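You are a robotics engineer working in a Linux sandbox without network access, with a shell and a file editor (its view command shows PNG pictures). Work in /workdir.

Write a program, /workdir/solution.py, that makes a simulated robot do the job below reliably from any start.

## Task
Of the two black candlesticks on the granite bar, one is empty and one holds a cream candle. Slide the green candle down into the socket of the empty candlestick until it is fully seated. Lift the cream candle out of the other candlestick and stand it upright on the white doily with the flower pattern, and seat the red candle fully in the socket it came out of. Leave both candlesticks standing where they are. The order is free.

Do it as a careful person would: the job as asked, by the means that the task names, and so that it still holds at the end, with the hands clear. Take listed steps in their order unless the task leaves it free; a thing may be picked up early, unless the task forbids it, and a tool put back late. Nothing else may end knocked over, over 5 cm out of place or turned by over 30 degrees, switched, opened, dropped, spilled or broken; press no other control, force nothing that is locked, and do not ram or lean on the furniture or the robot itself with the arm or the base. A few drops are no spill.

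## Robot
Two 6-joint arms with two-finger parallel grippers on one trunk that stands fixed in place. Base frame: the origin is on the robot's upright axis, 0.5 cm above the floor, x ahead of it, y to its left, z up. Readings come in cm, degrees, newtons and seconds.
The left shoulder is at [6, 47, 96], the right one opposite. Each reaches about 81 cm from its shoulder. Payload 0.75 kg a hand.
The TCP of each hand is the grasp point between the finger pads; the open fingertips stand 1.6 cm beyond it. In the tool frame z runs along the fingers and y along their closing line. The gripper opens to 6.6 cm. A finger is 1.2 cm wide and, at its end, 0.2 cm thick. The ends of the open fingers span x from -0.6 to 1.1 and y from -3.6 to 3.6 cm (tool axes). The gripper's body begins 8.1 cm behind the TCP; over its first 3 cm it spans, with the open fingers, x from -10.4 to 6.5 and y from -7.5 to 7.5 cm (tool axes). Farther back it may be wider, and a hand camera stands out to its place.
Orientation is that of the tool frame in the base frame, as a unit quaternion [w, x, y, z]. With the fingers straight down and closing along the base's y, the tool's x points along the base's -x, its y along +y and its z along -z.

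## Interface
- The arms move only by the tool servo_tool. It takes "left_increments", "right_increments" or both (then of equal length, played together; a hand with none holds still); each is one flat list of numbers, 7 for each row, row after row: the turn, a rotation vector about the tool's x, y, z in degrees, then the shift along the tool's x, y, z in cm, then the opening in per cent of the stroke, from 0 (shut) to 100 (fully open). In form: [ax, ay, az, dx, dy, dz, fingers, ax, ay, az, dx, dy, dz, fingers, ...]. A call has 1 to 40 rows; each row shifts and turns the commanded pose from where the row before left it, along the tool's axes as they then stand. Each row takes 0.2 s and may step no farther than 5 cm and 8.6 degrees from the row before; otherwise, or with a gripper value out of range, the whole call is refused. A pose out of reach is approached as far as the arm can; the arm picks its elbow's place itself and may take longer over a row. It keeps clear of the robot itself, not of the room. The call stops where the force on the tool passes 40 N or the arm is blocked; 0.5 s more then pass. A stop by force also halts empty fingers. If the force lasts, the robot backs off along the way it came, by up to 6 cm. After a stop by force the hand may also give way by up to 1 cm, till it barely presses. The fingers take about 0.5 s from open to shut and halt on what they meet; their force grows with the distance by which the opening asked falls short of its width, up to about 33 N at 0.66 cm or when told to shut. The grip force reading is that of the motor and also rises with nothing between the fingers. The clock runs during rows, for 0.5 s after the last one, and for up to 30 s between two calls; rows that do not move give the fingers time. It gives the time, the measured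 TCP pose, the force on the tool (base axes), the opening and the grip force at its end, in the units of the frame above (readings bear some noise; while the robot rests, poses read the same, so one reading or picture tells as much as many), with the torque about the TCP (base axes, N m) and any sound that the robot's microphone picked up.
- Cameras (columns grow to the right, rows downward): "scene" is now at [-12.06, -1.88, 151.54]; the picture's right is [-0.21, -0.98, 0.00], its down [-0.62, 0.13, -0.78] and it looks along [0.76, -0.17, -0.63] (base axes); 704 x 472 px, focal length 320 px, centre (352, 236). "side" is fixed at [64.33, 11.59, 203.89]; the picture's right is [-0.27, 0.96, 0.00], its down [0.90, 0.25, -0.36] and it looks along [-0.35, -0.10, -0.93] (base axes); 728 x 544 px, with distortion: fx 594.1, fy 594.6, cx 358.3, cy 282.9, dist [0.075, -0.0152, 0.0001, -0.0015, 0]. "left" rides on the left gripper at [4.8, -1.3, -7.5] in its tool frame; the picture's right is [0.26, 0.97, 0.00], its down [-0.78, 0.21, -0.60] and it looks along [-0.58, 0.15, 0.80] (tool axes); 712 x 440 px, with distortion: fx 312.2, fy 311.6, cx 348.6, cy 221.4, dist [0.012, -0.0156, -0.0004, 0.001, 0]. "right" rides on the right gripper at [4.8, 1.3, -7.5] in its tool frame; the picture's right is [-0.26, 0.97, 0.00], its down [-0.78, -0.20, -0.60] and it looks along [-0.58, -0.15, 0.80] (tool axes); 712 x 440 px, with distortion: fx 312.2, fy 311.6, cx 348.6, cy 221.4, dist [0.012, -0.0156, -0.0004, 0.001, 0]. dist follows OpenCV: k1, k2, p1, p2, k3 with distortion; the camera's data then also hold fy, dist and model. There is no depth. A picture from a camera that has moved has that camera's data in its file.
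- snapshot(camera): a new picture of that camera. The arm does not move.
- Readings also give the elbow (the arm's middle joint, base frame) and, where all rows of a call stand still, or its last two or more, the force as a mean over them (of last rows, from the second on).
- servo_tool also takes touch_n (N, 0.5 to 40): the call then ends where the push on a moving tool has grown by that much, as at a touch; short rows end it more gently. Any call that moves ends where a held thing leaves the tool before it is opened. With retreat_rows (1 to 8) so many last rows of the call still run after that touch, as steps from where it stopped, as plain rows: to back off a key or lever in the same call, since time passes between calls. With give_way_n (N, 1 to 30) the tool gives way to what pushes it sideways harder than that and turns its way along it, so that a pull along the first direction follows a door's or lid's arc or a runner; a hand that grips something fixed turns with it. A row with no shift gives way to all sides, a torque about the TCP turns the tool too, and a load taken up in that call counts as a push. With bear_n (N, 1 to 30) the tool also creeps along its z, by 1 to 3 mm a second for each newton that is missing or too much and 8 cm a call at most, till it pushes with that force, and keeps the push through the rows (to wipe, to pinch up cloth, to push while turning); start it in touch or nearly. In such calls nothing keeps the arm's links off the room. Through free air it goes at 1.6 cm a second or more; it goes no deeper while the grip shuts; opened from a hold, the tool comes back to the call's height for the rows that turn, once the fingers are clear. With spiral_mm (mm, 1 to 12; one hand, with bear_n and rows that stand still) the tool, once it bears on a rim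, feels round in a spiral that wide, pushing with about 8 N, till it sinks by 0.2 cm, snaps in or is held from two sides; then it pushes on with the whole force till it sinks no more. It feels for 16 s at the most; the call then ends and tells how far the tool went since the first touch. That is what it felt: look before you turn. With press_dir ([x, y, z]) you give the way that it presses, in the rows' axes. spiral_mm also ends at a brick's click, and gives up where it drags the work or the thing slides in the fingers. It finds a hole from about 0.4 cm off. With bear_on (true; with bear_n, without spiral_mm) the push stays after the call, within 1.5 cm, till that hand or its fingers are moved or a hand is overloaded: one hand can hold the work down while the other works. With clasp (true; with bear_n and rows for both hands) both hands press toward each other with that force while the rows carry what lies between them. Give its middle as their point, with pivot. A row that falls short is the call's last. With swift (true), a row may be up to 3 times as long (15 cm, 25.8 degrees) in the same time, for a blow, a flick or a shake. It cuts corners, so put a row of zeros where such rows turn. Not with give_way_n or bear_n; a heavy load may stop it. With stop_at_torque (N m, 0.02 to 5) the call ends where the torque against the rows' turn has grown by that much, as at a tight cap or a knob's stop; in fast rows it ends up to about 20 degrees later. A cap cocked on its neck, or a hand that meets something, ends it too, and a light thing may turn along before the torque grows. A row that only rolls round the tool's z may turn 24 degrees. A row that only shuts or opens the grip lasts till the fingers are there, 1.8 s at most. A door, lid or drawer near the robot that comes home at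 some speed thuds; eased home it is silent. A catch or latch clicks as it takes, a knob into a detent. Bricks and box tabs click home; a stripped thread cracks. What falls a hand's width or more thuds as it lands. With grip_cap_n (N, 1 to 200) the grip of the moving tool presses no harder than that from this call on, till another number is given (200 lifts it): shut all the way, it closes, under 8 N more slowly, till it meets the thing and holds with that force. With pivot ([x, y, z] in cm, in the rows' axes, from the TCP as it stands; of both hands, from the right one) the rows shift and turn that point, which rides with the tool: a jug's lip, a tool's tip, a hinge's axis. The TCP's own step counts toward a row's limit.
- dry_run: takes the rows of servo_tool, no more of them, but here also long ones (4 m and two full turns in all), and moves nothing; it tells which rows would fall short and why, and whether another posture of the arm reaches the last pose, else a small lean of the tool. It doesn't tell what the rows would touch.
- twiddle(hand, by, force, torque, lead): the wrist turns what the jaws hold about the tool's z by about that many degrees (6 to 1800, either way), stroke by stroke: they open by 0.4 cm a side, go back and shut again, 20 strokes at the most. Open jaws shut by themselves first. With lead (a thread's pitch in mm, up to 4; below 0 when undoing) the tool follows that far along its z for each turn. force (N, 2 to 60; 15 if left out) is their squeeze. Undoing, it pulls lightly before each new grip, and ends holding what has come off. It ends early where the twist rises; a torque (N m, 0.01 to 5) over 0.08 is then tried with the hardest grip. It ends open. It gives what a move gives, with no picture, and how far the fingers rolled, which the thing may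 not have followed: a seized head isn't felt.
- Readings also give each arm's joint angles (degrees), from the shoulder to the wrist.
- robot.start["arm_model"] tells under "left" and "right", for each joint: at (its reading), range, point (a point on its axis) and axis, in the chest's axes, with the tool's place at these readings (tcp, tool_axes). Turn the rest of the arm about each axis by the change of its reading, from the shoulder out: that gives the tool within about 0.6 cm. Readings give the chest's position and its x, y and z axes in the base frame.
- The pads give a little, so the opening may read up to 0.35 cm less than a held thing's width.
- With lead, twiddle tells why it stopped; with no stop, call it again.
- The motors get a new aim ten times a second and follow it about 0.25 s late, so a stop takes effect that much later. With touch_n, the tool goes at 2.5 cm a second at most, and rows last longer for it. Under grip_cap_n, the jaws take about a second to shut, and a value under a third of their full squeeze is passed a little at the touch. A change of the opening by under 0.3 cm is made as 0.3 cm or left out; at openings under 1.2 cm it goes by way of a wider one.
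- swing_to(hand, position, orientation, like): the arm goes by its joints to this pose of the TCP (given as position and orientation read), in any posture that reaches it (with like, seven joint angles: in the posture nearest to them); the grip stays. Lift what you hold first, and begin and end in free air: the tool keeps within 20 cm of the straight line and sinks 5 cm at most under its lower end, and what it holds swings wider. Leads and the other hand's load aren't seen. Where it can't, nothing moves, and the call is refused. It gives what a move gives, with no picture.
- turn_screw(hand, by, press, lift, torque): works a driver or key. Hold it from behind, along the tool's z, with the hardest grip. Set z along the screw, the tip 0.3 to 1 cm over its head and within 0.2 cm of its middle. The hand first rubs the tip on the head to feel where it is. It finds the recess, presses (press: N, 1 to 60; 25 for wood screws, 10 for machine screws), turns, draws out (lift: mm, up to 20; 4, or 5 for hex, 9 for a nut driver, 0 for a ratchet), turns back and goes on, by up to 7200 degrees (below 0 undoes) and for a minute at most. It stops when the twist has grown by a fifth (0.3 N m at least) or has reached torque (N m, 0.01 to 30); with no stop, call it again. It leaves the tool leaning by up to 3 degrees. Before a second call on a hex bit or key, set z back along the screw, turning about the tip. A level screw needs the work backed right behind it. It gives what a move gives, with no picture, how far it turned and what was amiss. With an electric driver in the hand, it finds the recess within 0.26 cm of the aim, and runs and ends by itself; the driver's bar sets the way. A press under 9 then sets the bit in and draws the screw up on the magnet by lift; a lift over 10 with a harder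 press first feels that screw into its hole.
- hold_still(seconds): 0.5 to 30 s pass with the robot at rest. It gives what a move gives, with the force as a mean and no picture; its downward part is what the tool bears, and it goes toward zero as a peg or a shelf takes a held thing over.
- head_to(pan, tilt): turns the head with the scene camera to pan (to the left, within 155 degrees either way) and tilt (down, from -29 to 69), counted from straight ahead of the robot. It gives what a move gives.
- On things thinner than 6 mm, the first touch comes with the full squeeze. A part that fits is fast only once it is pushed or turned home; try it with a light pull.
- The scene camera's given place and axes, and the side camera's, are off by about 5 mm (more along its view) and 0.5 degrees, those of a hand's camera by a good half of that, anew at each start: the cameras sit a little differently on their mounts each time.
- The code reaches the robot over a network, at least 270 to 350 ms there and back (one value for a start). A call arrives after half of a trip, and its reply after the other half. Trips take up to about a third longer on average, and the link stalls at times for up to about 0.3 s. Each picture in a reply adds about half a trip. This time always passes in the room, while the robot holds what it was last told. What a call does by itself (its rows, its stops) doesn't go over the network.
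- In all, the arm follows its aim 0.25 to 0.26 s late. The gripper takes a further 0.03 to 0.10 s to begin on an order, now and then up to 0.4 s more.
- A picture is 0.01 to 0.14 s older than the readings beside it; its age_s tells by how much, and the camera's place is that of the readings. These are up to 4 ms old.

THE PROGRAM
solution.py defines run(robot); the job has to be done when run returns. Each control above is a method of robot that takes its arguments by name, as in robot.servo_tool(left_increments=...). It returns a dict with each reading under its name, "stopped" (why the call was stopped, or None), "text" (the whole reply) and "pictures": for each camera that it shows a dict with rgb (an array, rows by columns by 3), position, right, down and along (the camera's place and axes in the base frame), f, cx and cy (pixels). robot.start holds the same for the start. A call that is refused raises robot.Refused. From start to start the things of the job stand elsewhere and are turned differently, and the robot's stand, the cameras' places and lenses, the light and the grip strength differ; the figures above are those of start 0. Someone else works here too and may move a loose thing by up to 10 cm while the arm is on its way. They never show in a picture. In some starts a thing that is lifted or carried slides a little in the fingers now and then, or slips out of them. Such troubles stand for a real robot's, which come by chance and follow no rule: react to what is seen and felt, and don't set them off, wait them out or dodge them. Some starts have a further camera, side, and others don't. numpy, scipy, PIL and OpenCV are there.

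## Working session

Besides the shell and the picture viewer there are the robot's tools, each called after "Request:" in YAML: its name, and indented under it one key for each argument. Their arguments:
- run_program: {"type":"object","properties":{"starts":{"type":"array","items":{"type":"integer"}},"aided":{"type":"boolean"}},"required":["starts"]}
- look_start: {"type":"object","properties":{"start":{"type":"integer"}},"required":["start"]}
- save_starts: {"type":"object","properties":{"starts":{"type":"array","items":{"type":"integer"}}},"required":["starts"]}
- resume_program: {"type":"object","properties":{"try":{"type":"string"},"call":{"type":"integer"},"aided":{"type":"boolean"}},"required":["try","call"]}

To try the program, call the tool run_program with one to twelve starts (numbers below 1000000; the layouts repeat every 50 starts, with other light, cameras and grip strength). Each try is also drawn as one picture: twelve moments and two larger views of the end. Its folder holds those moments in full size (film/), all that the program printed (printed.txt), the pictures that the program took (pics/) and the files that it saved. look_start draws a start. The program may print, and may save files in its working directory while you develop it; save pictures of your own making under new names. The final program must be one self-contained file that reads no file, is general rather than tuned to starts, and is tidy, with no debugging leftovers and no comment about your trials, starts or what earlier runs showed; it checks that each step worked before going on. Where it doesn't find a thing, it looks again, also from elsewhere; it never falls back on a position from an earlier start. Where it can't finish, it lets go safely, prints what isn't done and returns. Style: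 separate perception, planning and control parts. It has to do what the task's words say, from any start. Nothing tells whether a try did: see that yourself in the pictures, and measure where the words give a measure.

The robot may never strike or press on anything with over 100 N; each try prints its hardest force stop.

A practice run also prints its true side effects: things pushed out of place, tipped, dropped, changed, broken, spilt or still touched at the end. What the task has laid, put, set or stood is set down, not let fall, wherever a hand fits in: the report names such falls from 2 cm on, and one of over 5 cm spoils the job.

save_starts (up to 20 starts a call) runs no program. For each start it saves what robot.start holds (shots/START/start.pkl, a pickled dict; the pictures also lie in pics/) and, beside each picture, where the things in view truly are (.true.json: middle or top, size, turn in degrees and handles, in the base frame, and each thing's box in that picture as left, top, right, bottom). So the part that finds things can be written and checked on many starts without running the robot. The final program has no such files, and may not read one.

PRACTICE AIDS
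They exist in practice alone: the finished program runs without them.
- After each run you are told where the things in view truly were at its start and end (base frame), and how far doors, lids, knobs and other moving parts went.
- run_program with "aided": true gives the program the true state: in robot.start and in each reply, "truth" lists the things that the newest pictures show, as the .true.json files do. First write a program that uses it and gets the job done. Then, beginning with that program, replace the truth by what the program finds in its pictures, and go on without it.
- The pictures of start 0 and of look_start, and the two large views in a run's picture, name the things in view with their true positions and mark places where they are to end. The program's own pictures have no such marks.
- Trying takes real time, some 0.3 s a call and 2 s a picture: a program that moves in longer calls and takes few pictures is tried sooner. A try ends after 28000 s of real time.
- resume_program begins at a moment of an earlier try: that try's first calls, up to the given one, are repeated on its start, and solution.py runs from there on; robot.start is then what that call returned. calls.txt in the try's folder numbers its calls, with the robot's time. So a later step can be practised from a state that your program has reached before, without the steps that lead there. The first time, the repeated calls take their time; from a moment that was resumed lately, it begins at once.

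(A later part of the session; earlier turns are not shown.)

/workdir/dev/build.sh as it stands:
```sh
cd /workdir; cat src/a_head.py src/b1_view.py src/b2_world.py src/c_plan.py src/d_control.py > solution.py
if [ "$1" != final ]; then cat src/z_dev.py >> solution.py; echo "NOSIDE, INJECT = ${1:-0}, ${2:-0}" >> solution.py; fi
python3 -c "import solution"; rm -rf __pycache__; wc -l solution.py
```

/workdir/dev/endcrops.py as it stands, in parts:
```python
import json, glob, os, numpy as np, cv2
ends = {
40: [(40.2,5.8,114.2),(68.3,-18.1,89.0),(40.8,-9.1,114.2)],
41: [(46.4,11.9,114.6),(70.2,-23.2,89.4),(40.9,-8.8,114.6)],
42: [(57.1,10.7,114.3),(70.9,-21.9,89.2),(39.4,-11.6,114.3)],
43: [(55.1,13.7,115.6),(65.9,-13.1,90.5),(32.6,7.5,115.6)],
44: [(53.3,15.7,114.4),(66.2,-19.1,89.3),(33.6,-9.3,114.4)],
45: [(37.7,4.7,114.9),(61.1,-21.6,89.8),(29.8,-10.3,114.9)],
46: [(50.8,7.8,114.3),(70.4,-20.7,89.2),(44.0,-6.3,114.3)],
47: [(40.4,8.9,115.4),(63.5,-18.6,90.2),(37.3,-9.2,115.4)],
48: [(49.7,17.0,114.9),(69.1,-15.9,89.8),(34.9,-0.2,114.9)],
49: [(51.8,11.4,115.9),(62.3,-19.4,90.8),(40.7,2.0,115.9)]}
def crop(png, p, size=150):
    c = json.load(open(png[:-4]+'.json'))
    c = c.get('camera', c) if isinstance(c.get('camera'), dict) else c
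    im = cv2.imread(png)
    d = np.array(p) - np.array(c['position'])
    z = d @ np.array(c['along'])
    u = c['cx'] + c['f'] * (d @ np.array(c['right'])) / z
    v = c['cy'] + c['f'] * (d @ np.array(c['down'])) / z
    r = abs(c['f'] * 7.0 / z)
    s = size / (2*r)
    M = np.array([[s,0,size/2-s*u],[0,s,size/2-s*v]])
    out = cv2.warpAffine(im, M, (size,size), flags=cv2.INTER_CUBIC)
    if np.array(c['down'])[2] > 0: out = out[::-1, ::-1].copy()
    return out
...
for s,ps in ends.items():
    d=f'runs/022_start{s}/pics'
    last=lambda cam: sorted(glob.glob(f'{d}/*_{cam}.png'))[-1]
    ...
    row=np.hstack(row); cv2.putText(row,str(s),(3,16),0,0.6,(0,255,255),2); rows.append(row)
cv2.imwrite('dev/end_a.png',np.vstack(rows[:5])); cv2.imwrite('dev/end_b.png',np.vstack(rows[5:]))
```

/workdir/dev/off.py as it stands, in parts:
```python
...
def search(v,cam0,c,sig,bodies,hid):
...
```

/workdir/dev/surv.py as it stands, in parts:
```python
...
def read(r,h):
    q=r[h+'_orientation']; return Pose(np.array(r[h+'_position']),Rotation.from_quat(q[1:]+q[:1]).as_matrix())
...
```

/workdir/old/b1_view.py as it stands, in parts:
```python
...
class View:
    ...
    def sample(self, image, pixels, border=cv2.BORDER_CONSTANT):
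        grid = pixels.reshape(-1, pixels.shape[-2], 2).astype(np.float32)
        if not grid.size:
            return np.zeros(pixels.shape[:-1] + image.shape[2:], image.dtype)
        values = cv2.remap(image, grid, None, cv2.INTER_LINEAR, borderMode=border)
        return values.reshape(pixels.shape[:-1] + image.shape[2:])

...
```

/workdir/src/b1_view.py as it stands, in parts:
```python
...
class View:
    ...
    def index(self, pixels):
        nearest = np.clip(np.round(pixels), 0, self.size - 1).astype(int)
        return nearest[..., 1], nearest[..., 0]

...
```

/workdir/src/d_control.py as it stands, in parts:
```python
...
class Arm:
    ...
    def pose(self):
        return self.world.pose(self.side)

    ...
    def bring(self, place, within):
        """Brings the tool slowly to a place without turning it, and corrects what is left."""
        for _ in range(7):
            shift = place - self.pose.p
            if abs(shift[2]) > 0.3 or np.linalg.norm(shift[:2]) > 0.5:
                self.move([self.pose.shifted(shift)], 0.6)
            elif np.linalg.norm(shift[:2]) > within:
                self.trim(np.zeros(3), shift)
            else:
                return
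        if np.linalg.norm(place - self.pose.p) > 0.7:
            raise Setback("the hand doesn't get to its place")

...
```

```bash
cd /workdir/dev && python3 - <<'E'
import re
p='../src/d_control.py'
s=open(p).read()
old='''        """Brings the tool slowly to a place without turning it, and corrects what is left."""
        for _ in range(7):
            shift = place - self.pose.p
            if abs(shift[2]) > 0.3'''
new='''        """Brings the tool slowly to a place without turning it, and corrects what is left unless it is held back."""
        for moves in range(7):
            shift = place - self.pose.p
            if moves >= 2 and np.linalg.norm(shift) > 1.0:
                break
            if abs(shift[2]) > 0.3'''
assert old in s
open(p,'w').write(s.replace(old,new))
E
cd /workdir && bash dev/build.sh final && awk 'length>120{print FILENAME": "FNR}' solution.py; python3 -m pyflakes solution.py 2>&1 | head; python3 - <<'E'
import ast,re,collections
s=open('/workdir/solution.py').read()
t=ast.parse(s)
names=[n.name for n in ast.walk(t) if isinstance(n,(ast.FunctionDef,ast.ClassDef))]
names+=[x.id for n in ast.walk(t) if isinstance(n,ast.Assign) for tg in n.targets for x in ast.walk(tg) if isinstance(x,ast.Name) and x.id.isupper()]
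names+=[a.asname or a.name for n in ast.walk(t) if isinstance(n,(ast.Import,ast.ImportFrom)) for a in n.names]
print('unused:',[n for n in set(names) if len(re.findall(r'\b'+n+r'\b',s))<2])
for fn in ast.walk(t):
    if isinstance(fn,ast.FunctionDef):
        st={x.id for x in ast.walk(fn) if isinstance(x,ast.Name) and isinstance(x.ctx,ast.Store)}|{a.arg for a in fn.args.args}
        ld={x.id for x in ast.walk(fn) if isinstance(x,ast.Name) and isinstance(x.ctx,ast.Load)}
        u=st-ld-{'_','self'}
        if u: print(fn.name,u)
print([l for l in s.split('\n') if re.search(r'open\(|truth|pickle|imwrite|sleep',l)])
for i,l in enumerate(s.split('\n')):
    if l.startswith('# ---'): print(i,repr(s.split('\n')[i-3:i]),l[-25:])
E
cp src/* old/v6/; cp solution.py old/v6/; md5sum solution.py
```

```text
1514 solution.py
python3.13: No module named pyflakes
unused: ['__contains__', '__matmul__']
[]
24 ['STICKS = ("first candlestick", "second candlestick")', '', ''] ---------------- geometry
183 ['        return np.concatenate([hand, fore, upper], -2)', '', ''] ---- perception: pictures
439 ['        return outer if outer.quality > fit.quality + 0.08 else fit', '', ''] ------- perception: world
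869 ['            self.find_bar_and_doily(shots)', '', ''] ---------------- planning
1128 ['    return [Pose(seat - R @ [-1.5, aside * link.inward, 12.5], R) for aside in (9.2, -13.5)]', '', ''] ----------------- control
367b67ff5ee3de7a6e9b4b53b11b5c59  solution.py
```

```bash
cd /workdir && python3 -c "
import random
r=random.SystemRandom()
lay=r.sample(range(3,50),21)+[1,1,2]
r.shuffle(lay)
n=[50*r.randrange(200,19999)+l for l in lay]
print(n[:12]);print(n[12:]);print(lay)"
```

```text
[581187, 422064, 849146, 971124, 272111, 872071, 599059, 961585, 477782, 565466, 767201, 199006]
[679901, 269017, 208698, 622155, 464452, 615795, 420625, 751304, 392062, 357983, 453278, 479568]
[37, 14, 46, 24, 11, 21, 9, 35, 32, 16, 1, 6, 1, 17, 48, 5, 2, 45, 25, 4, 12, 33, 28, 18]
```

Request:
run_program:
  starts: [581187,422064,849146,971124,272111,872071,599059,961585,477782,565466,767201,199006]

```text
start 581187: the program ran to its end; ended at 201 s after 109 calls; force stops 0; side effects: none; picture: runs/034_start581187/film.png
truly, at the start (base frame, cm): votive candle middle [48.5, 9.9, 90.7], turned -128.0 degrees; candlestick socket top [59.2, 20.4, 113.1], turned 163.0 degrees; votive candle middle [41.9, -3.2, 115.9], turned -50.0 degrees; lace doily middle [66.8, -14.5, 88.0], its own corners [[42.7, -10.1, 88.0], [69.1, -37.7, 88.1], [89.9, -19.1, 88.0], [63.5, 8.5, 88.0]], 100% lying open; votive candle middle [52.2, -14.1, 90.8], turned -50.0 degrees; candlestick socket top [41.9, -3.2, 113.1], turned -50.0 degrees; flower magnet middle [42.1, -72.8, 118.0], turned -140.0 degrees; souvenir magnet middle [53.6, -63.3, 118.7], turned -140.0 degrees; village magnet middle [60.6, -57.5, 123.5], turned -140.0 degrees; village magnet middle [59.4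, -58.3, 132.7], turned -140.0 degrees; freezer door middle [44.0, -75.2, 139.7], turned to 0.0 degrees (shut 0.0, open 110.0); village magnet middle [61.1, -56.9, 139.3], turned -140.0 degrees; candlestick middle [59.2, 20.4, 101.3], turned 163.0 degrees
truly, at the end (base frame, cm): votive candle middle [59.2, 20.5, 115.9], turned -134.0 degrees; candlestick socket top [59.2, 20.4, 113.1], turned 163.0 degrees; votive candle middle [69.3, -17.3, 90.8], turned -61.0 degrees; lace doily middle [66.8, -14.5, 88.0], its own corners [[42.7, -10.1, 88.0], [69.1, -37.7, 88.1], [89.9, -19.1, 88.0], [63.5, 8.5, 88.0]], 100% lying open; votive candle middle [41.8, -3.3, 115.9], turned -63.0 degrees; candlestick socket top [41.9, -3.2, 113.1], turned -50.0 degrees; flower magnet middle [42.3, -72.6, 123.8], turned -140.0 degrees; souvenir magnet middle [53.6, -63.3, 118.7], turned -140.0 degrees; flower magnet middle [42.1, -72.9, 132.8], turned -140.0 degrees; flower magnet middle [42.1, -72.8, 118.0], turned -140.0 degrees; village magnet middle [59.4, -58.3, 132.7], turned -140.0 degrees; village magnet middle [60.6, -57.5, 123.5], turned -140.0 degrees; round magnet middle [36.4, -77.3, 124.4], turned -140.0 degrees; village magnet middle [61.1, -56.9, 139.3], turned -140.0 degrees; freezer door middle [44.0, -75.2, 139.7], turned to 0.0 degrees (shut 0.0, open 110.0); round magnet middle [32.3, -80.7, 119.3], turned -140.0 degrees
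truly, parts that move: freezer door turns from 0 (shut) to 110 (open) degrees: 0 at the start, 0 to 0 on the way, 0 at the end
Done: the green and red candles are seated and the cream one stands on the doily.

start 422064: the program ran to its end; ended at 196 s after 107 calls; force stops 0; side effects: none; picture: runs/034_start422064/film.png
truly, at the start (base frame, cm): votive candle middle [40.7, 10.7, 89.2], turned 44.0 degrees; candlestick socket top [52.9, 11.3, 111.6], turned 139.0 degrees; votive candle middle [41.0, -10.5, 114.4], turned -136.0 degrees; lace doily middle [70.1, -17.0, 86.5], its own corners [[45.6, -17.3, 86.5], [76.8, -39.3, 86.6], [93.6, -17.1, 86.5], [62.4, 4.9, 86.5]], 100% lying open; votive candle middle [55.7, -19.4, 89.3], turned -39.0 degrees; candlestick socket top [41.0, -10.5, 111.6], turned -136.0 degrees; round magnet middle [62.0, -72.7, 121.7], turned -129.0 degrees; souvenir magnet middle [66.5, -67.5, 117.2], turned -129.0 degrees; candlestick middle [41.0, -10.5, 99.7], turned -136.0 degrees; village magnet middle [67.2, -66.7, 126.8], turned -129.0 degrees; round magnet middle [52.3, -84.5, 122.8], turned -129.0 degrees; round magnet middle [61.9, -72.8, 132.3], turned -129.0 degrees; flower magnet middle [57.0, -79.1, 131.3], turned -129.0 degrees; village magnet middle [72.2, -60.4, 122.0], turned -129.0 degrees
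truly, at the end (base frame, cm): votive candle middle [52.8, 11.4, 114.4], turned 33.0 degrees; candlestick socket top [52.9, 11.3, 111.6], turned 139.0 degrees; votive candle middle [73.1, -21.4, 89.3], turned -160.0 degrees; lace doily middle [70.1, -17.0, 86.5], its own corners [[45.6, -17.3, 86.5], [76.8, -39.3, 86.6], [93.6, -17.1, 86.5], [62.4, 4.9, 86.5]], 100% lying open; votive candle middle [41.0, -10.7, 114.4], turned -39.0 degrees; candlestick socket top [41.0, -10.5, 111.6], turned -136.0 degrees; candlestick middle [41.0, -10.5, 99.8], turned -136.0 degrees
Done: the green and red candles are seated and the cream one stands on the doily.

start 849146: the program ran to its end; ended at 243 s after 127 calls; force stops 0; side effects: none; picture: runs/034_start849146/film.png
truly, at the start (base frame, cm): votive candle middle [36.3, 6.9, 88.8], turned -61.0 degrees; candlestick socket top [51.0, 7.7, 111.1], turned -108.0 degrees; votive candle middle [44.0, -6.2, 114.0], turned -47.0 degrees; lace doily middle [69.5, -16.2, 86.1], its own corners [[45.2, -13.0, 86.1], [73.0, -39.2, 86.2], [92.8, -19.5, 86.1], [65.0, 6.6, 86.1]], 100% lying open; votive candle middle [54.9, -16.5, 88.8], turned -47.0 degrees; candlestick socket top [44.0, -6.2, 111.1], turned -47.0 degrees; flower magnet middle [48.0, -75.7, 116.0], turned -137.0 degrees; souvenir magnet middle [58.9, -65.6, 116.8], turned -137.0 degrees; village magnet middle [59.7, -64.9, 126.4], turned -137.0 degrees; round magnet middle [42.5, -80.5, 122.4], turned -137.0 degrees; round magnet middle [53.6, -70.2, 131.9], turned -137.0 degrees; flower magnet middle [47.9, -75.7, 130.9], turned -137.0 degrees; village magnet middle [65.6, -59.4, 121.5], turned -137.0 degrees; round magnet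 middle [38.6, -84.1, 117.4], turned -137.0 degrees; village magnet middle [59.0, -65.6, 133.4], turned -137.0 degrees; round magnet middle [37.9, -84.7, 123.3], turned -137.0 degrees
truly, at the end (base frame, cm): votive candle middle [51.0, 7.8, 114.0], turned -78.0 degrees; candlestick socket top [51.0, 7.7, 111.2], turned -108.0 degrees; votive candle middle [71.2, -21.7, 88.8], turned -79.0 degrees; lace doily middle [69.5, -16.2, 86.1], its own corners [[45.2, -13.0, 86.1], [73.0, -39.2, 86.2], [92.8, -19.5, 86.1], [65.0, 6.6, 86.1]], 100% lying open; votive candle middle [44.0, -6.3, 114.0], turned -52.0 degrees; candlestick socket top [44.0, -6.2, 111.2], turned -47.0 degrees; village magnet middle [59.7, -64.9, 126.4], turned -137.0 degrees; village magnet middle [59.0, -65.6, 133.4], turned -137.0 degrees; flower magnet middle [48.2, -75.5, 121.9], turned -137.0 degrees; flower magnet middle [47.9, -75.7, 130.9], turned -137.0 degrees; souvenir magnet middle [58.9, -65.6, 116.8], turned -137.0 degrees; village magnet middle [64.5, -60.3, 130.7], turned -137.0 degrees; flower magnet middle [48.0, -75.7, 116.0], turned -137.0 degrees; village magnet middle [65.6, -59.4, 121.5], turned -137.0 degrees; village magnet middle [47.9, -75.8, 139.6], turned -137.0 degrees; round magnet middle [42.5, -80.5, 122.4], turned -137.0 degrees
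Setback: stopped in row 4 (left hand): the held thing left the tool; the commanded pose is now the measured one
Done: the green and red candles are seated and the cream one stands on the doily.

start 971124: the program ran to its end; ended at 301 s after 152 calls; force stops 0; side effects: none; picture: runs/034_start971124/film.png
truly, at the start (base frame, cm): votive candle middle [25.2, 2.4, 90.3], turned 45.0 degrees; candlestick socket top [43.2, 19.6, 112.7], turned 162.0 degrees; votive candle middle [39.4, 3.7, 115.5], turned 52.0 degrees; lace doily middle [62.1, -11.3, 87.6], its own corners [[37.6, -9.5, 87.6], [66.9, -34.0, 87.7], [85.5, -13.3, 87.6], [56.2, 11.2, 87.6]], 100% lying open; votive candle middle [47.5, -12.5, 90.4], turned -44.0 degrees; candlestick socket top [39.4, 3.7, 112.7], turned 52.0 degrees; souvenir magnet middle [54.3, -61.2, 118.3], turned -134.0 degrees; flower magnet middle [44.0, -71.9, 117.6], turned -134.0 degrees; village magnet middle [55.0, -60.5, 127.9], turned -134.0 degrees; village magnet middle [60.6, -54.7, 123.1], turned -134.0 degrees; round magnet middle [49.3, -66.1, 133.4], turned -134.0 degrees; village magnet middle [54.3, -61.2, 135.0], turned -134.0 degrees; candlestick middle [43.2, 19.6, 100.9], turned 162.0 degrees; village magnet middle [59.6, -55.6, 132.3], turned -134.0 degrees; freezer door middle [46.1, -74.1, 139.3], turned to 0.0 degrees (shut 0.0, open 110.0); village magnet middle [61.0, -54.0, 138.9], turned -134.0 degrees
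truly, at the end (base frame, cm): votive candle middle [43.2, 19.8, 115.5], turned 53.0 degrees; candlestick socket top [43.2, 19.6, 112.7], turned 162.0 degrees; votive candle middle [64.5, -14.1, 90.4], turned 51.0 degrees; lace doily middle [62.1, -11.3, 87.6], its own corners [[37.6, -9.5, 87.6], [66.9, -34.0, 87.7], [85.5, -13.3, 87.6], [56.2, 11.2, 87.6]], 100% lying open; votive candle middle [39.5, 3.6, 115.5], turned -2.0 degrees; candlestick socket top [39.4, 3.7, 112.7], turned 52.0 degrees; candlestick middle [43.2, 19.6, 100.9], turned 162.0 degrees; village magnet middle [55.0, -60.5, 127.9], turned -134.0 degrees; souvenir magnet middle [54.3, -61.2, 118.3], turned -134.0 degrees; village magnet middle [54.3, -61.2, 135.0], turned -134.0 degrees; village magnet middle [59.6, -55.6, 132.3], turned -134.0 degrees; village magnet middle [60.6, -54.7, 123.1], turned -134.0 degrees; flower magnet middle [44.0, -71.9, 117.6], turned -134.0 degrees; village magnet middle [61.0, -54.0, 138.9], turned -134.0 degrees; flower magnet middle [53.8, -61.6, 145.3], turned -134.0 degrees; flower magnet middle [59.3, -56.0, 146.6], turned -134.0 degrees
truly, parts that move: freezer door turns from 0 (shut) to 110 (open) degrees: 0 at the start, 0 to 0 on the way, 0 at the end
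Setback: stopped in row 6 (right hand): the held thing left the tool; the commanded pose is now the measured one
Setback: stopped in row 6 (right hand): the held thing left the tool; the commanded pose is now the measured one
Done: the green and red candles are seated and the cream one stands on the doily.

start 272111: the program ran to its end; ended at 206 s after 110 calls; force stops 0; side effects: none; picture: runs/034_start272111/film.png
truly, at the start (base frame, cm): votive candle middle [36.5, 4.8, 89.1], turned -6.0 degrees; candlestick socket top [49.5, 9.4, 111.4], turned -24.0 degrees; votive candle middle [36.1, -8.5, 114.3], turned -36.0 degrees; lace doily middle [69.3, -16.2, 86.4], its own corners [[44.8, -15.1, 86.4], [74.7, -38.8, 86.5], [92.8, -17.6, 86.4], [62.9, 6.1, 86.4]], 100% lying open; votive candle middle [54.8, -17.8, 89.1], turned -43.0 degrees; candlestick socket top [36.1, -8.5, 111.4], turned -36.0 degrees; flower magnet middle [52.8, -77.3, 116.3], turned -133.0 degrees; souvenir magnet middle [62.8, -66.4, 117.1], turned -133.0 degrees; village magnet middle [63.6, -65.6, 126.7], turned -133.0 degrees; round magnet middle [47.7, -82.6, 122.7], turned -133.0 degrees; round magnet middle [58.0, -71.4, 132.2], turned -133.0 degrees; flower magnet middle [52.7, -77.4, 131.2], turned -133.0 degrees; village magnet middle [69.0, -59.7, 121.8], turned -133.0 degrees; round magnet middle [44.1, -86.5, 117.7], turned -133.0 degrees; village magnet middle [62.9, -66.3, 133.7], turned -133.0 degrees; round magnet middle [43.5, -87.1, 123.6], turned -133.0 degrees
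truly, at the end (base frame, cm): votive candle middle [49.4, 9.4, 114.3], turned -19.0 degrees; candlestick socket top [49.5, 9.4, 111.5], turned -24.0 degrees; votive candle middle [70.1, -20.9, 89.1], turned -66.0 degrees; lace doily middle [69.3, -16.2, 86.4], its own corners [[44.8, -15.1, 86.4], [74.7, -38.8, 86.5], [92.8, -17.6, 86.4], [62.9, 6.1, 86.4]], 100% lying open; votive candle middle [36.0, -8.5, 114.3], turned -37.0 degrees; candlestick socket top [36.1, -8.5, 111.5], turned -36.0 degrees; candlestick middle [36.1, -8.5, 99.6], turned -36.0 degrees; village magnet middle [63.6, -65.6, 126.7], turned -133.0 degrees; round magnet middle [58.0, -71.4, 132.2], turned -133.0 degrees; village magnet middle [62.9, -66.3, 133.7], turned -133.0 degrees; souvenir magnet middle [62.8, -66.4, 117.1], turned -133.0 degrees
Done: the green and red candles are seated and the cream one stands on the doily.

start 872071: the program ran to its end; ended at 209 s after 112 calls; force stops 0; side effects: none; picture: runs/034_start872071/film.png
truly, at the start (base frame, cm): votive candle middle [37.9, 4.0, 89.8], turned -61.0 degrees; candlestick socket top [56.0, 14.1, 112.2], turned -141.0 degrees; votive candle middle [43.3, -8.3, 115.0], turned -42.0 degrees; lace doily middle [69.7, -15.7, 87.1], its own corners [[45.2, -14.9, 87.1], [75.4, -38.2, 87.2], [93.2, -16.7, 87.1], [62.9, 6.6, 87.1]], 100% lying open; votive candle middle [55.2, -17.5, 89.9], turned -42.0 degrees; candlestick socket top [43.3, -8.3, 112.2], turned -42.0 degrees; souvenir magnet middle [64.0, -65.9, 117.8], turned -132.0 degrees; village magnet middle [64.7, -65.1, 127.4], turned -132.0 degrees; village magnet middle [70.1, -59.1, 122.6], turned -132.0 degrees; village magnet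 middle [64.1, -65.9, 134.5], turned -132.0 degrees; village magnet middle [69.0, -60.0, 131.8], turned -132.0 degrees; candlestick middle [43.3, -8.3, 100.4], turned -42.0 degrees
truly, at the end (base frame, cm): votive candle middle [56.0, 14.2, 115.0], turned -80.0 degrees; candlestick socket top [56.0, 14.1, 112.2], turned -141.0 degrees; votive candle middle [71.3, -20.5, 89.9], turned -66.0 degrees; lace doily middle [69.7, -15.7, 87.1], its own corners [[45.2, -14.9, 87.1], [75.4, -38.2, 87.2], [93.2, -16.7, 87.1], [62.9, 6.6, 87.1]], 100% lying open; votive candle middle [43.4, -8.4, 115.0], turned -48.0 degrees; candlestick socket top [43.3, -8.3, 112.2], turned -42.0 degrees; village magnet middle [64.7, -65.1, 127.4], turned -132.0 degrees; candlestick middle [43.3, -8.3, 100.4], turned -42.0 degrees; souvenir magnet middle [64.0, -65.9, 117.8], turned -132.0 degrees; village magnet middle [64.1, -65.9, 134.5], turned -132.0 degrees
Setback: the green candle isn't as planned for
Done: the green and red candles are seated and the cream one stands on the doily.

start 599059: the program ran to its end; ended at 204 s after 110 calls; force stops 0; side effects: none; picture: runs/034_start599059/film.png
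truly, at the start (base frame, cm): votive candle middle [43.6, 13.8, 88.9], turned -128.0 degrees; candlestick socket top [49.1, 5.8, 111.3], turned 45.0 degrees; votive candle middle [41.3, -6.6, 114.1], turned -51.0 degrees; lace doily middle [66.1, -18.4, 86.2], its own corners [[42.1, -13.5, 86.3], [67.9, -41.6, 86.3], [89.1, -23.4, 86.3], [63.2, 4.6, 86.3]], 100% lying open; votive candle middle [51.5, -17.7, 89.0], turned -51.0 degrees; candlestick socket top [41.3, -6.6, 111.3], turned -51.0 degrees; souvenir magnet middle [51.9, -67.0, 117.0], turned -141.0 degrees; flower magnet middle [40.3, -76.2, 116.2], turned -141.0 degrees; flower magnet middle [40.5, -76.1, 122.1], turned -141.0 degrees; village magnet middle [52.8, -66.3, 126.5], turned -141.0 degrees; village magnet middle [59.1, -61.3, 121.7], turned -141.0 degrees; round magnet middle [46.4, -71.2, 132.1], turned -141.0 degrees; flower magnet middle [40.3, -76.3, 131.1], turned -141.0 degrees; village magnet middle [52.0, -66.9, 133.6], turned -141.0 degrees; round magnet middle [34.5, -80.6, 122.6], turned -141.0 degrees; village magnet middle [57.9, -62.0, 130.9], turned -141.0 degrees
truly, at the end (base frame, cm): votive candle middle [49.1, 5.8, 114.1], turned -104.0 degrees; candlestick socket top [49.1, 5.8, 111.3], turned 45.0 degrees; votive candle middle [69.0, -21.2, 89.0], turned -74.0 degrees; lace doily middle [66.1, -18.4, 86.2], its own corners [[42.1, -13.5, 86.3], [67.9, -41.6, 86.3], [89.1, -23.4, 86.3], [63.2, 4.6, 86.3]], 100% lying open; votive candle middle [41.2, -6.7, 114.1], turned -55.0 degrees; candlestick socket top [41.3, -6.6, 111.3], turned -51.0 degrees; village magnet middle [52.8, -66.3, 126.5], turned -141.0 degrees; round magnet middle [46.4, -71.1, 121.4],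 turned -141.0 degrees; round magnet middle [46.4, -71.2, 132.1], turned -141.0 degrees; village magnet middle [52.0, -66.9, 133.6], turned -141.0 degrees; souvenir magnet middle [51.9, -67.0, 117.0], turned -141.0 degrees; village magnet middle [57.9, -62.0, 130.9], turned -141.0 degrees; village magnet middle [59.1, -61.3, 121.7], turned -141.0 degrees; flower magnet middle [40.5, -76.1, 122.1], turned -141.0 degrees; flower magnet middle [40.3, -76.3, 131.1], turned -141.0 degrees; village magnet middle [59.6, -60.7, 137.5], turned -141.0 degrees
Done: the green and red candles are seated and the cream one stands on the doily.

start 961585: the program ran to its end; ended at 256 s after 135 calls; force stops 0; side effects: none; picture: runs/034_start961585/film.png
truly, at the start (base frame, cm): votive candle middle [33.6, 4.2, 89.5], turned 14.0 degrees; candlestick socket top [59.4, 18.0, 111.9], turned -4.0 degrees; votive candle middle [42.4, -5.5, 114.7], turned 54.0 degrees; lace doily middle [68.6, -15.8, 86.8], its own corners [[44.1, -15.1, 86.8], [74.3, -38.4, 86.9], [92.1, -16.9, 86.8], [61.8, 6.4, 86.8]], 100% lying open; votive candle middle [54.1, -17.6, 89.5], turned -42.0 degrees; candlestick socket top [42.4, -5.5, 111.9], turned 54.0 degrees; round magnet middle [58.2, -71.1, 121.9], turned -132.0 degrees; souvenir magnet middle [62.9, -66.1, 117.5], turned -132.0 degrees; village magnet middle [63.6, -65.3, 127.1], turned -132.0 degrees; round magnet middle [58.1, -71.2, 132.6], turned -132.0 degrees; village magnet middle [68.9, -59.3, 122.2], turned -132.0 degrees; village magnet middle [62.9, -66.0, 134.1], turned -132.0 degrees; village magnet middle [67.9, -60.2, 131.4], turned -132.0 degrees; candlestick middle [59.4, 18.0, 100.0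], turned -4.0 degrees
truly, at the end (base frame, cm): votive candle middle [59.4, 18.1, 114.7], turned 55.0 degrees; candlestick socket top [59.4, 18.0, 111.9], turned -4.0 degrees; votive candle middle [69.8, -20.5, 89.5], turned 32.0 degrees; lace doily middle [68.6, -15.8, 86.8], its own corners [[44.1, -15.1, 86.8], [74.3, -38.4, 86.9], [92.1, -16.9, 86.8], [61.8, 6.4, 86.8]], 100% lying open; votive candle middle [42.5, -5.6, 114.7], turned -47.0 degrees; candlestick socket top [42.4, -5.5, 111.9], turned 54.0 degrees; round magnet middle [58.2, -71.1, 121.9], turned -132.0 degrees; village magnet middle [63.6, -65.3, 127.1], turned -132.0 degrees; village magnet middle [62.9, -66.0, 134.1], turned -132.0 degrees; souvenir magnet middle [62.9, -66.1, 117.5], turned -132.0 degrees
Setback: stopped in row 5 (right hand): the held thing left the tool; the commanded pose is now the measured one
Setback: the green candle isn't as planned for
Done: the green and red candles are seated and the cream one stands on the doily.

start 477782: the program ran to its end; ended at 219 s after 116 calls; force stops 0; side effects: none; picture: runs/034_start477782/film.png
truly, at the start (base frame, cm): votive candle middle [40.1, 4.2, 90.6], turned -91.0 degrees; candlestick socket top [58.5, 15.5, 113.0], turned -131.0 degrees; votive candle middle [31.8, -6.6, 115.8], turned 128.0 degrees; lace doily middle [66.0, -15.5, 87.9], its own corners [[41.5, -14.1, 88.0], [71.1, -38.2, 88.0], [89.4, -17.3, 88.0], [59.9, 6.9, 88.0]], 100% lying open; votive candle middle [51.5, -16.9, 90.7], turned -43.0 degrees; candlestick socket top [31.8, -6.6, 113.0], turned 128.0 degrees; souvenir magnet middle [58.8, -65.6, 118.7], turned -133.0 degrees; flower magnet middle [48.6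, -76.4, 117.9], turned -133.0 degrees; village magnet middle [59.5, -64.9, 128.2], turned -133.0 degrees; village magnet middle [65.1, -59.0, 123.4], turned -133.0 degrees; round magnet middle [53.9, -70.5, 133.8], turned -133.0 degrees; flower magnet middle [48.6, -76.5, 132.8], turned -133.0 degrees; village magnet middle [58.9, -65.6, 135.3], turned -133.0 degrees; village magnet middle [64.0, -59.9, 132.6], turned -133.0 degrees; village magnet middle [48.5, -76.5, 141.4], turned -133.0 degrees; candlestick middle [31.8, -6.6, 101.2], turned 128.0 degrees
truly, at the end (base frame, cm): votive candle middle [58.5, 15.6, 115.8], turned -44.0 degrees; candlestick socket top [58.5, 15.5, 113.0], turned -131.0 degrees; votive candle middle [69.8, -17.5, 90.7], turned 111.0 degrees; lace doily middle [66.0, -15.6, 87.9], its own corners [[41.5, -14.1, 88.0], [71.1, -38.2, 88.0], [89.4, -17.3, 88.0], [59.9, 6.9, 88.0]], 100% lying open; votive candle middle [31.6, -6.6, 115.8], turned -1.0 degrees; candlestick socket top [31.8, -6.6, 113.0], turned 128.0 degrees; village magnet middle [59.5, -64.9, 128.2], turned -133.0 degrees; souvenir magnet middle [58.8, -65.6, 118.7], turned -133.0 degrees; village magnet middle [58.9, -65.6, 135.3], turned -133.0 degrees; candlestick middle [31.8, -6.6, 101.2], turned 128.0 degrees; village magnet middle [64.0, -59.9, 132.6], turned -133.0 degrees; village magnet middle [65.1, -59.0, 123.4], turned -133.0 degrees; flower magnet middle [48.8, -76.2, 123.8], turned -133.0 degrees; flower magnet middle [48.6, -76.5, 132.8], turned -133.0 degrees; flower magnet middle [48.6, -76.4, 117.9], turned -133.0 degrees; village magnet middle [65.5, -58.3, 139.2], turned -133.0 degrees
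Done: the green and red candles are seated and the cream one stands on the doily.

start 565466: the program ran to its end; ended at 194 s after 107 calls; force stops 0; side effects: none; picture: runs/034_start565466/film.png
truly, at the start (base frame, cm): votive candle middle [37.8, 6.1, 89.8], turned -33.0 degrees; candlestick socket top [52.6, 12.5, 112.2], turned -32.0 degrees; votive candle middle [30.2, 0.7, 115.0], turned -51.0 degrees; lace doily middle [64.8, -17.1, 87.1], its own corners [[40.4, -14.5, 87.1], [68.8, -40.0, 87.2], [88.1, -19.9, 87.1], [59.7, 5.5, 87.1]], 100% lying open; votive candle middle [50.2, -17.8, 89.8], turned -46.0 degrees; candlestick socket top [30.2, 0.7, 112.2], turned -51.0 degrees; souvenir magnet middle [55.3, -66.8, 117.8], turned -136.0 degrees; village magnet middle [61.8, -60.5, 122.5], turned -136.0 degrees; freezer door middle [46.7, -79.3, 138.7], turned to 0.0 degrees (shut 0.0, open 110.0); candlestick middle [52.6, 12.5, 100.3], turned -32.0 degrees
truly, at the end (base frame, cm): votive candle middle [52.5, 12.5, 115.0], turned 28.0 degrees; candlestick socket top [52.6, 12.5, 112.2], turned -32.0 degrees; votive candle middle [67.3, -14.1, 89.8], turned -62.0 degrees; lace doily middle [64.8, -17.1, 87.1], its own corners [[40.4, -14.5, 87.1], [68.8, -40.0, 87.2], [88.1, -19.9, 87.1], [59.7, 5.5, 87.1]], 100% lying open; votive candle middle [30.2, 0.6, 115.0], turned -40.0 degrees; candlestick socket top [30.2, 0.7, 112.2], turned -51.0 degrees; souvenir magnet middle [55.3, -66.8, 117.8], turned -136.0 degrees; village magnet middle [60.8, -61.3, 131.7], turned -136.0 degrees; village magnet middle [61.8, -60.5, 122.5], turned -136.0 degrees; village magnet middle [62.3, -59.8, 138.3], turned -136.0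 degrees; flower magnet middle [60.5, -61.8, 146.1], turned -136.0 degrees
truly, parts that move: freezer door turns from 0 (shut) to 110 (open) degrees: 0 at the start, 0 to 0 on the way, 0 at the end
Done: the green and red candles are seated and the cream one stands on the doily.

start 767201: the program ran to its end; ended at 200 s after 105 calls; force stops 0; side effects: none; picture: runs/034_start767201/film.png
truly, at the start (base frame, cm): votive candle middle [49.2, -5.9, 89.9], turned 124.0 degrees; candlestick socket top [51.0, 11.1, 112.3], turned 4.0 degrees; votive candle middle [44.2, -15.7, 115.1], turned -39.0 degrees; lace doily middle [70.9, -21.8, 87.2], its own corners [[46.4, -22.2, 87.2], [77.8, -44.0, 87.3], [94.4, -21.7, 87.2], [63.1, 0.1, 87.2]], 100% lying open; votive candle middle [56.5, -24.3, 90.0], turned -39.0 degrees; candlestick socket top [44.2, -15.7, 112.3], turned -39.0 degrees; candlestick middle [44.2, -15.7, 100.5], turned -39.0 degrees; candlestick middle [51.0, 11.1, 100.5], turned 4.0 degrees
truly, at the end (base frame, cm): votive candle middle [51.0, 11.3, 115.1], turned 124.0 degrees; candlestick socket top [51.0, 11.1, 112.3], turned 4.0 degrees; votive candle middle [74.3, -24.4, 90.0], turned -51.0 degrees; lace doily middle [70.9, -21.8, 87.2], its own corners [[46.4, -22.2, 87.2], [77.8, -44.0, 87.3], [94.4, -21.7, 87.2], [63.1, 0.1, 87.2]], 100% lying open; votive candle middle [44.1, -15.8, 115.1], turned -51.0 degrees; candlestick socket top [44.2, -15.7, 112.3], turned -39.0 degrees; candlestick middle [44.2, -15.7, 100.5], turned -39.0 degrees; candlestick middle [51.0, 11.1, 100.5], turned 4.0 degrees
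Done: the green and red candles are seated and the cream one stands on the doily.

start 199006: the program ran to its end; ended at 342 s after 171 calls; force stops 0; side effects: none; picture: runs/034_start199006/film.png
truly, at the start (base frame, cm): votive candle middle [45.8, 15.5, 88.9], turned -144.0 degrees; candlestick socket top [55.0, 8.8, 111.3], turned -49.0 degrees; votive candle middle [34.4, 2.9, 114.1], turned -32.0 degrees; lace doily middle [67.4, -13.0, 86.2], its own corners [[43.2, -9.2, 86.2], [70.2, -36.1, 86.3], [90.5, -17.0, 86.2], [63.5, 9.9, 86.2]], 100% lying open; votive candle middle [52.8, -13.0, 89.0], turned -49.0 degrees; candlestick socket top [34.4, 2.9, 111.3], turned -32.0 degrees; flower magnet middle [44.2, -71.9, 116.2], turned -139.0 degrees; souvenir magnet middle [55.4, -62.2, 117.0], turned -139.0 degrees; village magnet middle [62.2, -56.2, 121.7], turned -139.0 degrees; freezer door middle [46.1, -74.2, 137.9], turned to 0.0 degrees (shut 0.0, open 110.0)
truly, at the end (base frame, cm): votive candle middle [54.9, 8.9, 114.1], turned -100.0 degrees; candlestick socket top [55.0, 8.8, 111.3], turned -49.0 degrees; votive candle middle [69.1, -17.5, 89.0], turned -51.0 degrees; lace doily middle [67.4, -13.0, 86.2], its own corners [[43.2, -9.2, 86.2], [70.2, -36.1, 86.3], [90.5, -17.0, 86.2], [63.5, 9.9, 86.2]], 100% lying open; votive candle middle [34.4, 2.7, 114.1], turned -7.0 degrees; candlestick socket top [34.4, 2.9, 111.3], turned -32.0 degrees; souvenir magnet middle [55.4, -62.2, 117.0], turned -139.0 degrees; flower magnet middle [44.4, -71.8, 122.1], turned -139.0 degrees; flower magnet middle [44.2, -71.9, 116.2], turned -139.0 degrees; village magnet middle [62.2, -56.2, 121.7], turned -139.0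 degrees; freezer door middle [46.1, -74.2, 137.9], turned to 0.0 degrees (shut 0.0, open 110.0)
truly, parts that move: freezer door turns from 0 (shut) to 110 (open) degrees: 0 at the start, 0 to 0 on the way, 0 at the end
Setback: stopped in row 5 (left hand): the held thing left the tool; the commanded pose is now the measured one
Setback: stopped in row 8 (left hand): the held thing left the tool; the commanded pose is now the measured one
Setback: stopped in row 6 (right hand): the held thing left the tool; the commanded pose is now the measured one
Done: the green and red candles are seated and the cream one stands on the doily.
```

```bash
cd /workdir && python3 - <<'E'
s=open('dev/endcrops.py').read()
a=s.index('ends = {'); b=s.index('def crop')
ends='''ends = {
581187: [(59.2,20.5,115.9),(69.3,-17.3,90.8),(41.8,-3.3,115.9)],
422064: [(52.8,11.4,114.4),(73.1,-21.4,89.3),(41.0,-10.7,114.4)],
849146: [(51.0,7.8,114.0),(71.2,-21.7,88.8),(44.0,-6.3,114.0)],
971124: [(43.2,19.8,115.5),(64.5,-14.1,90.4),(39.5,3.6,115.5)],
272111: [(49.4,9.4,114.3),(70.1,-20.9,89.1),(36.0,-8.5,114.3)],
872071: [(56.0,14.2,115.0),(71.3,-20.5,89.9),(43.4,-8.4,115.0)],
599059: [(49.1,5.8,114.1),(69.0,-21.2,89.0),(41.2,-6.7,114.1)],
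961585: [(59.4,18.1,114.7),(69.8,-20.5,89.5),(42.5,-5.6,114.7)],
477782: [(58.5,15.6,115.8),(69.8,-17.5,90.7),(31.6,-6.6,115.8)],
565466: [(52.5,12.5,115.0),(67.3,-14.1,89.8),(30.2,0.6,115.0)],
767201: [(51.0,11.3,115.1),(74.3,-24.4,90.0),(44.1,-15.8,115.1)],
199006: [(54.9,8.9,114.1),(69.1,-17.5,89.0),(34.4,2.7,114.1)]}
'''
s=s[:a]+ends+s[b:]
s=s.replace('022_start','034_start').replace('rows[:5]','rows[:6]').replace('rows[5:]','rows[6:]')
open('dev/endcrops.py','w').write(s)
E
python3 dev/endcrops.py
```

```text
(no output)
```

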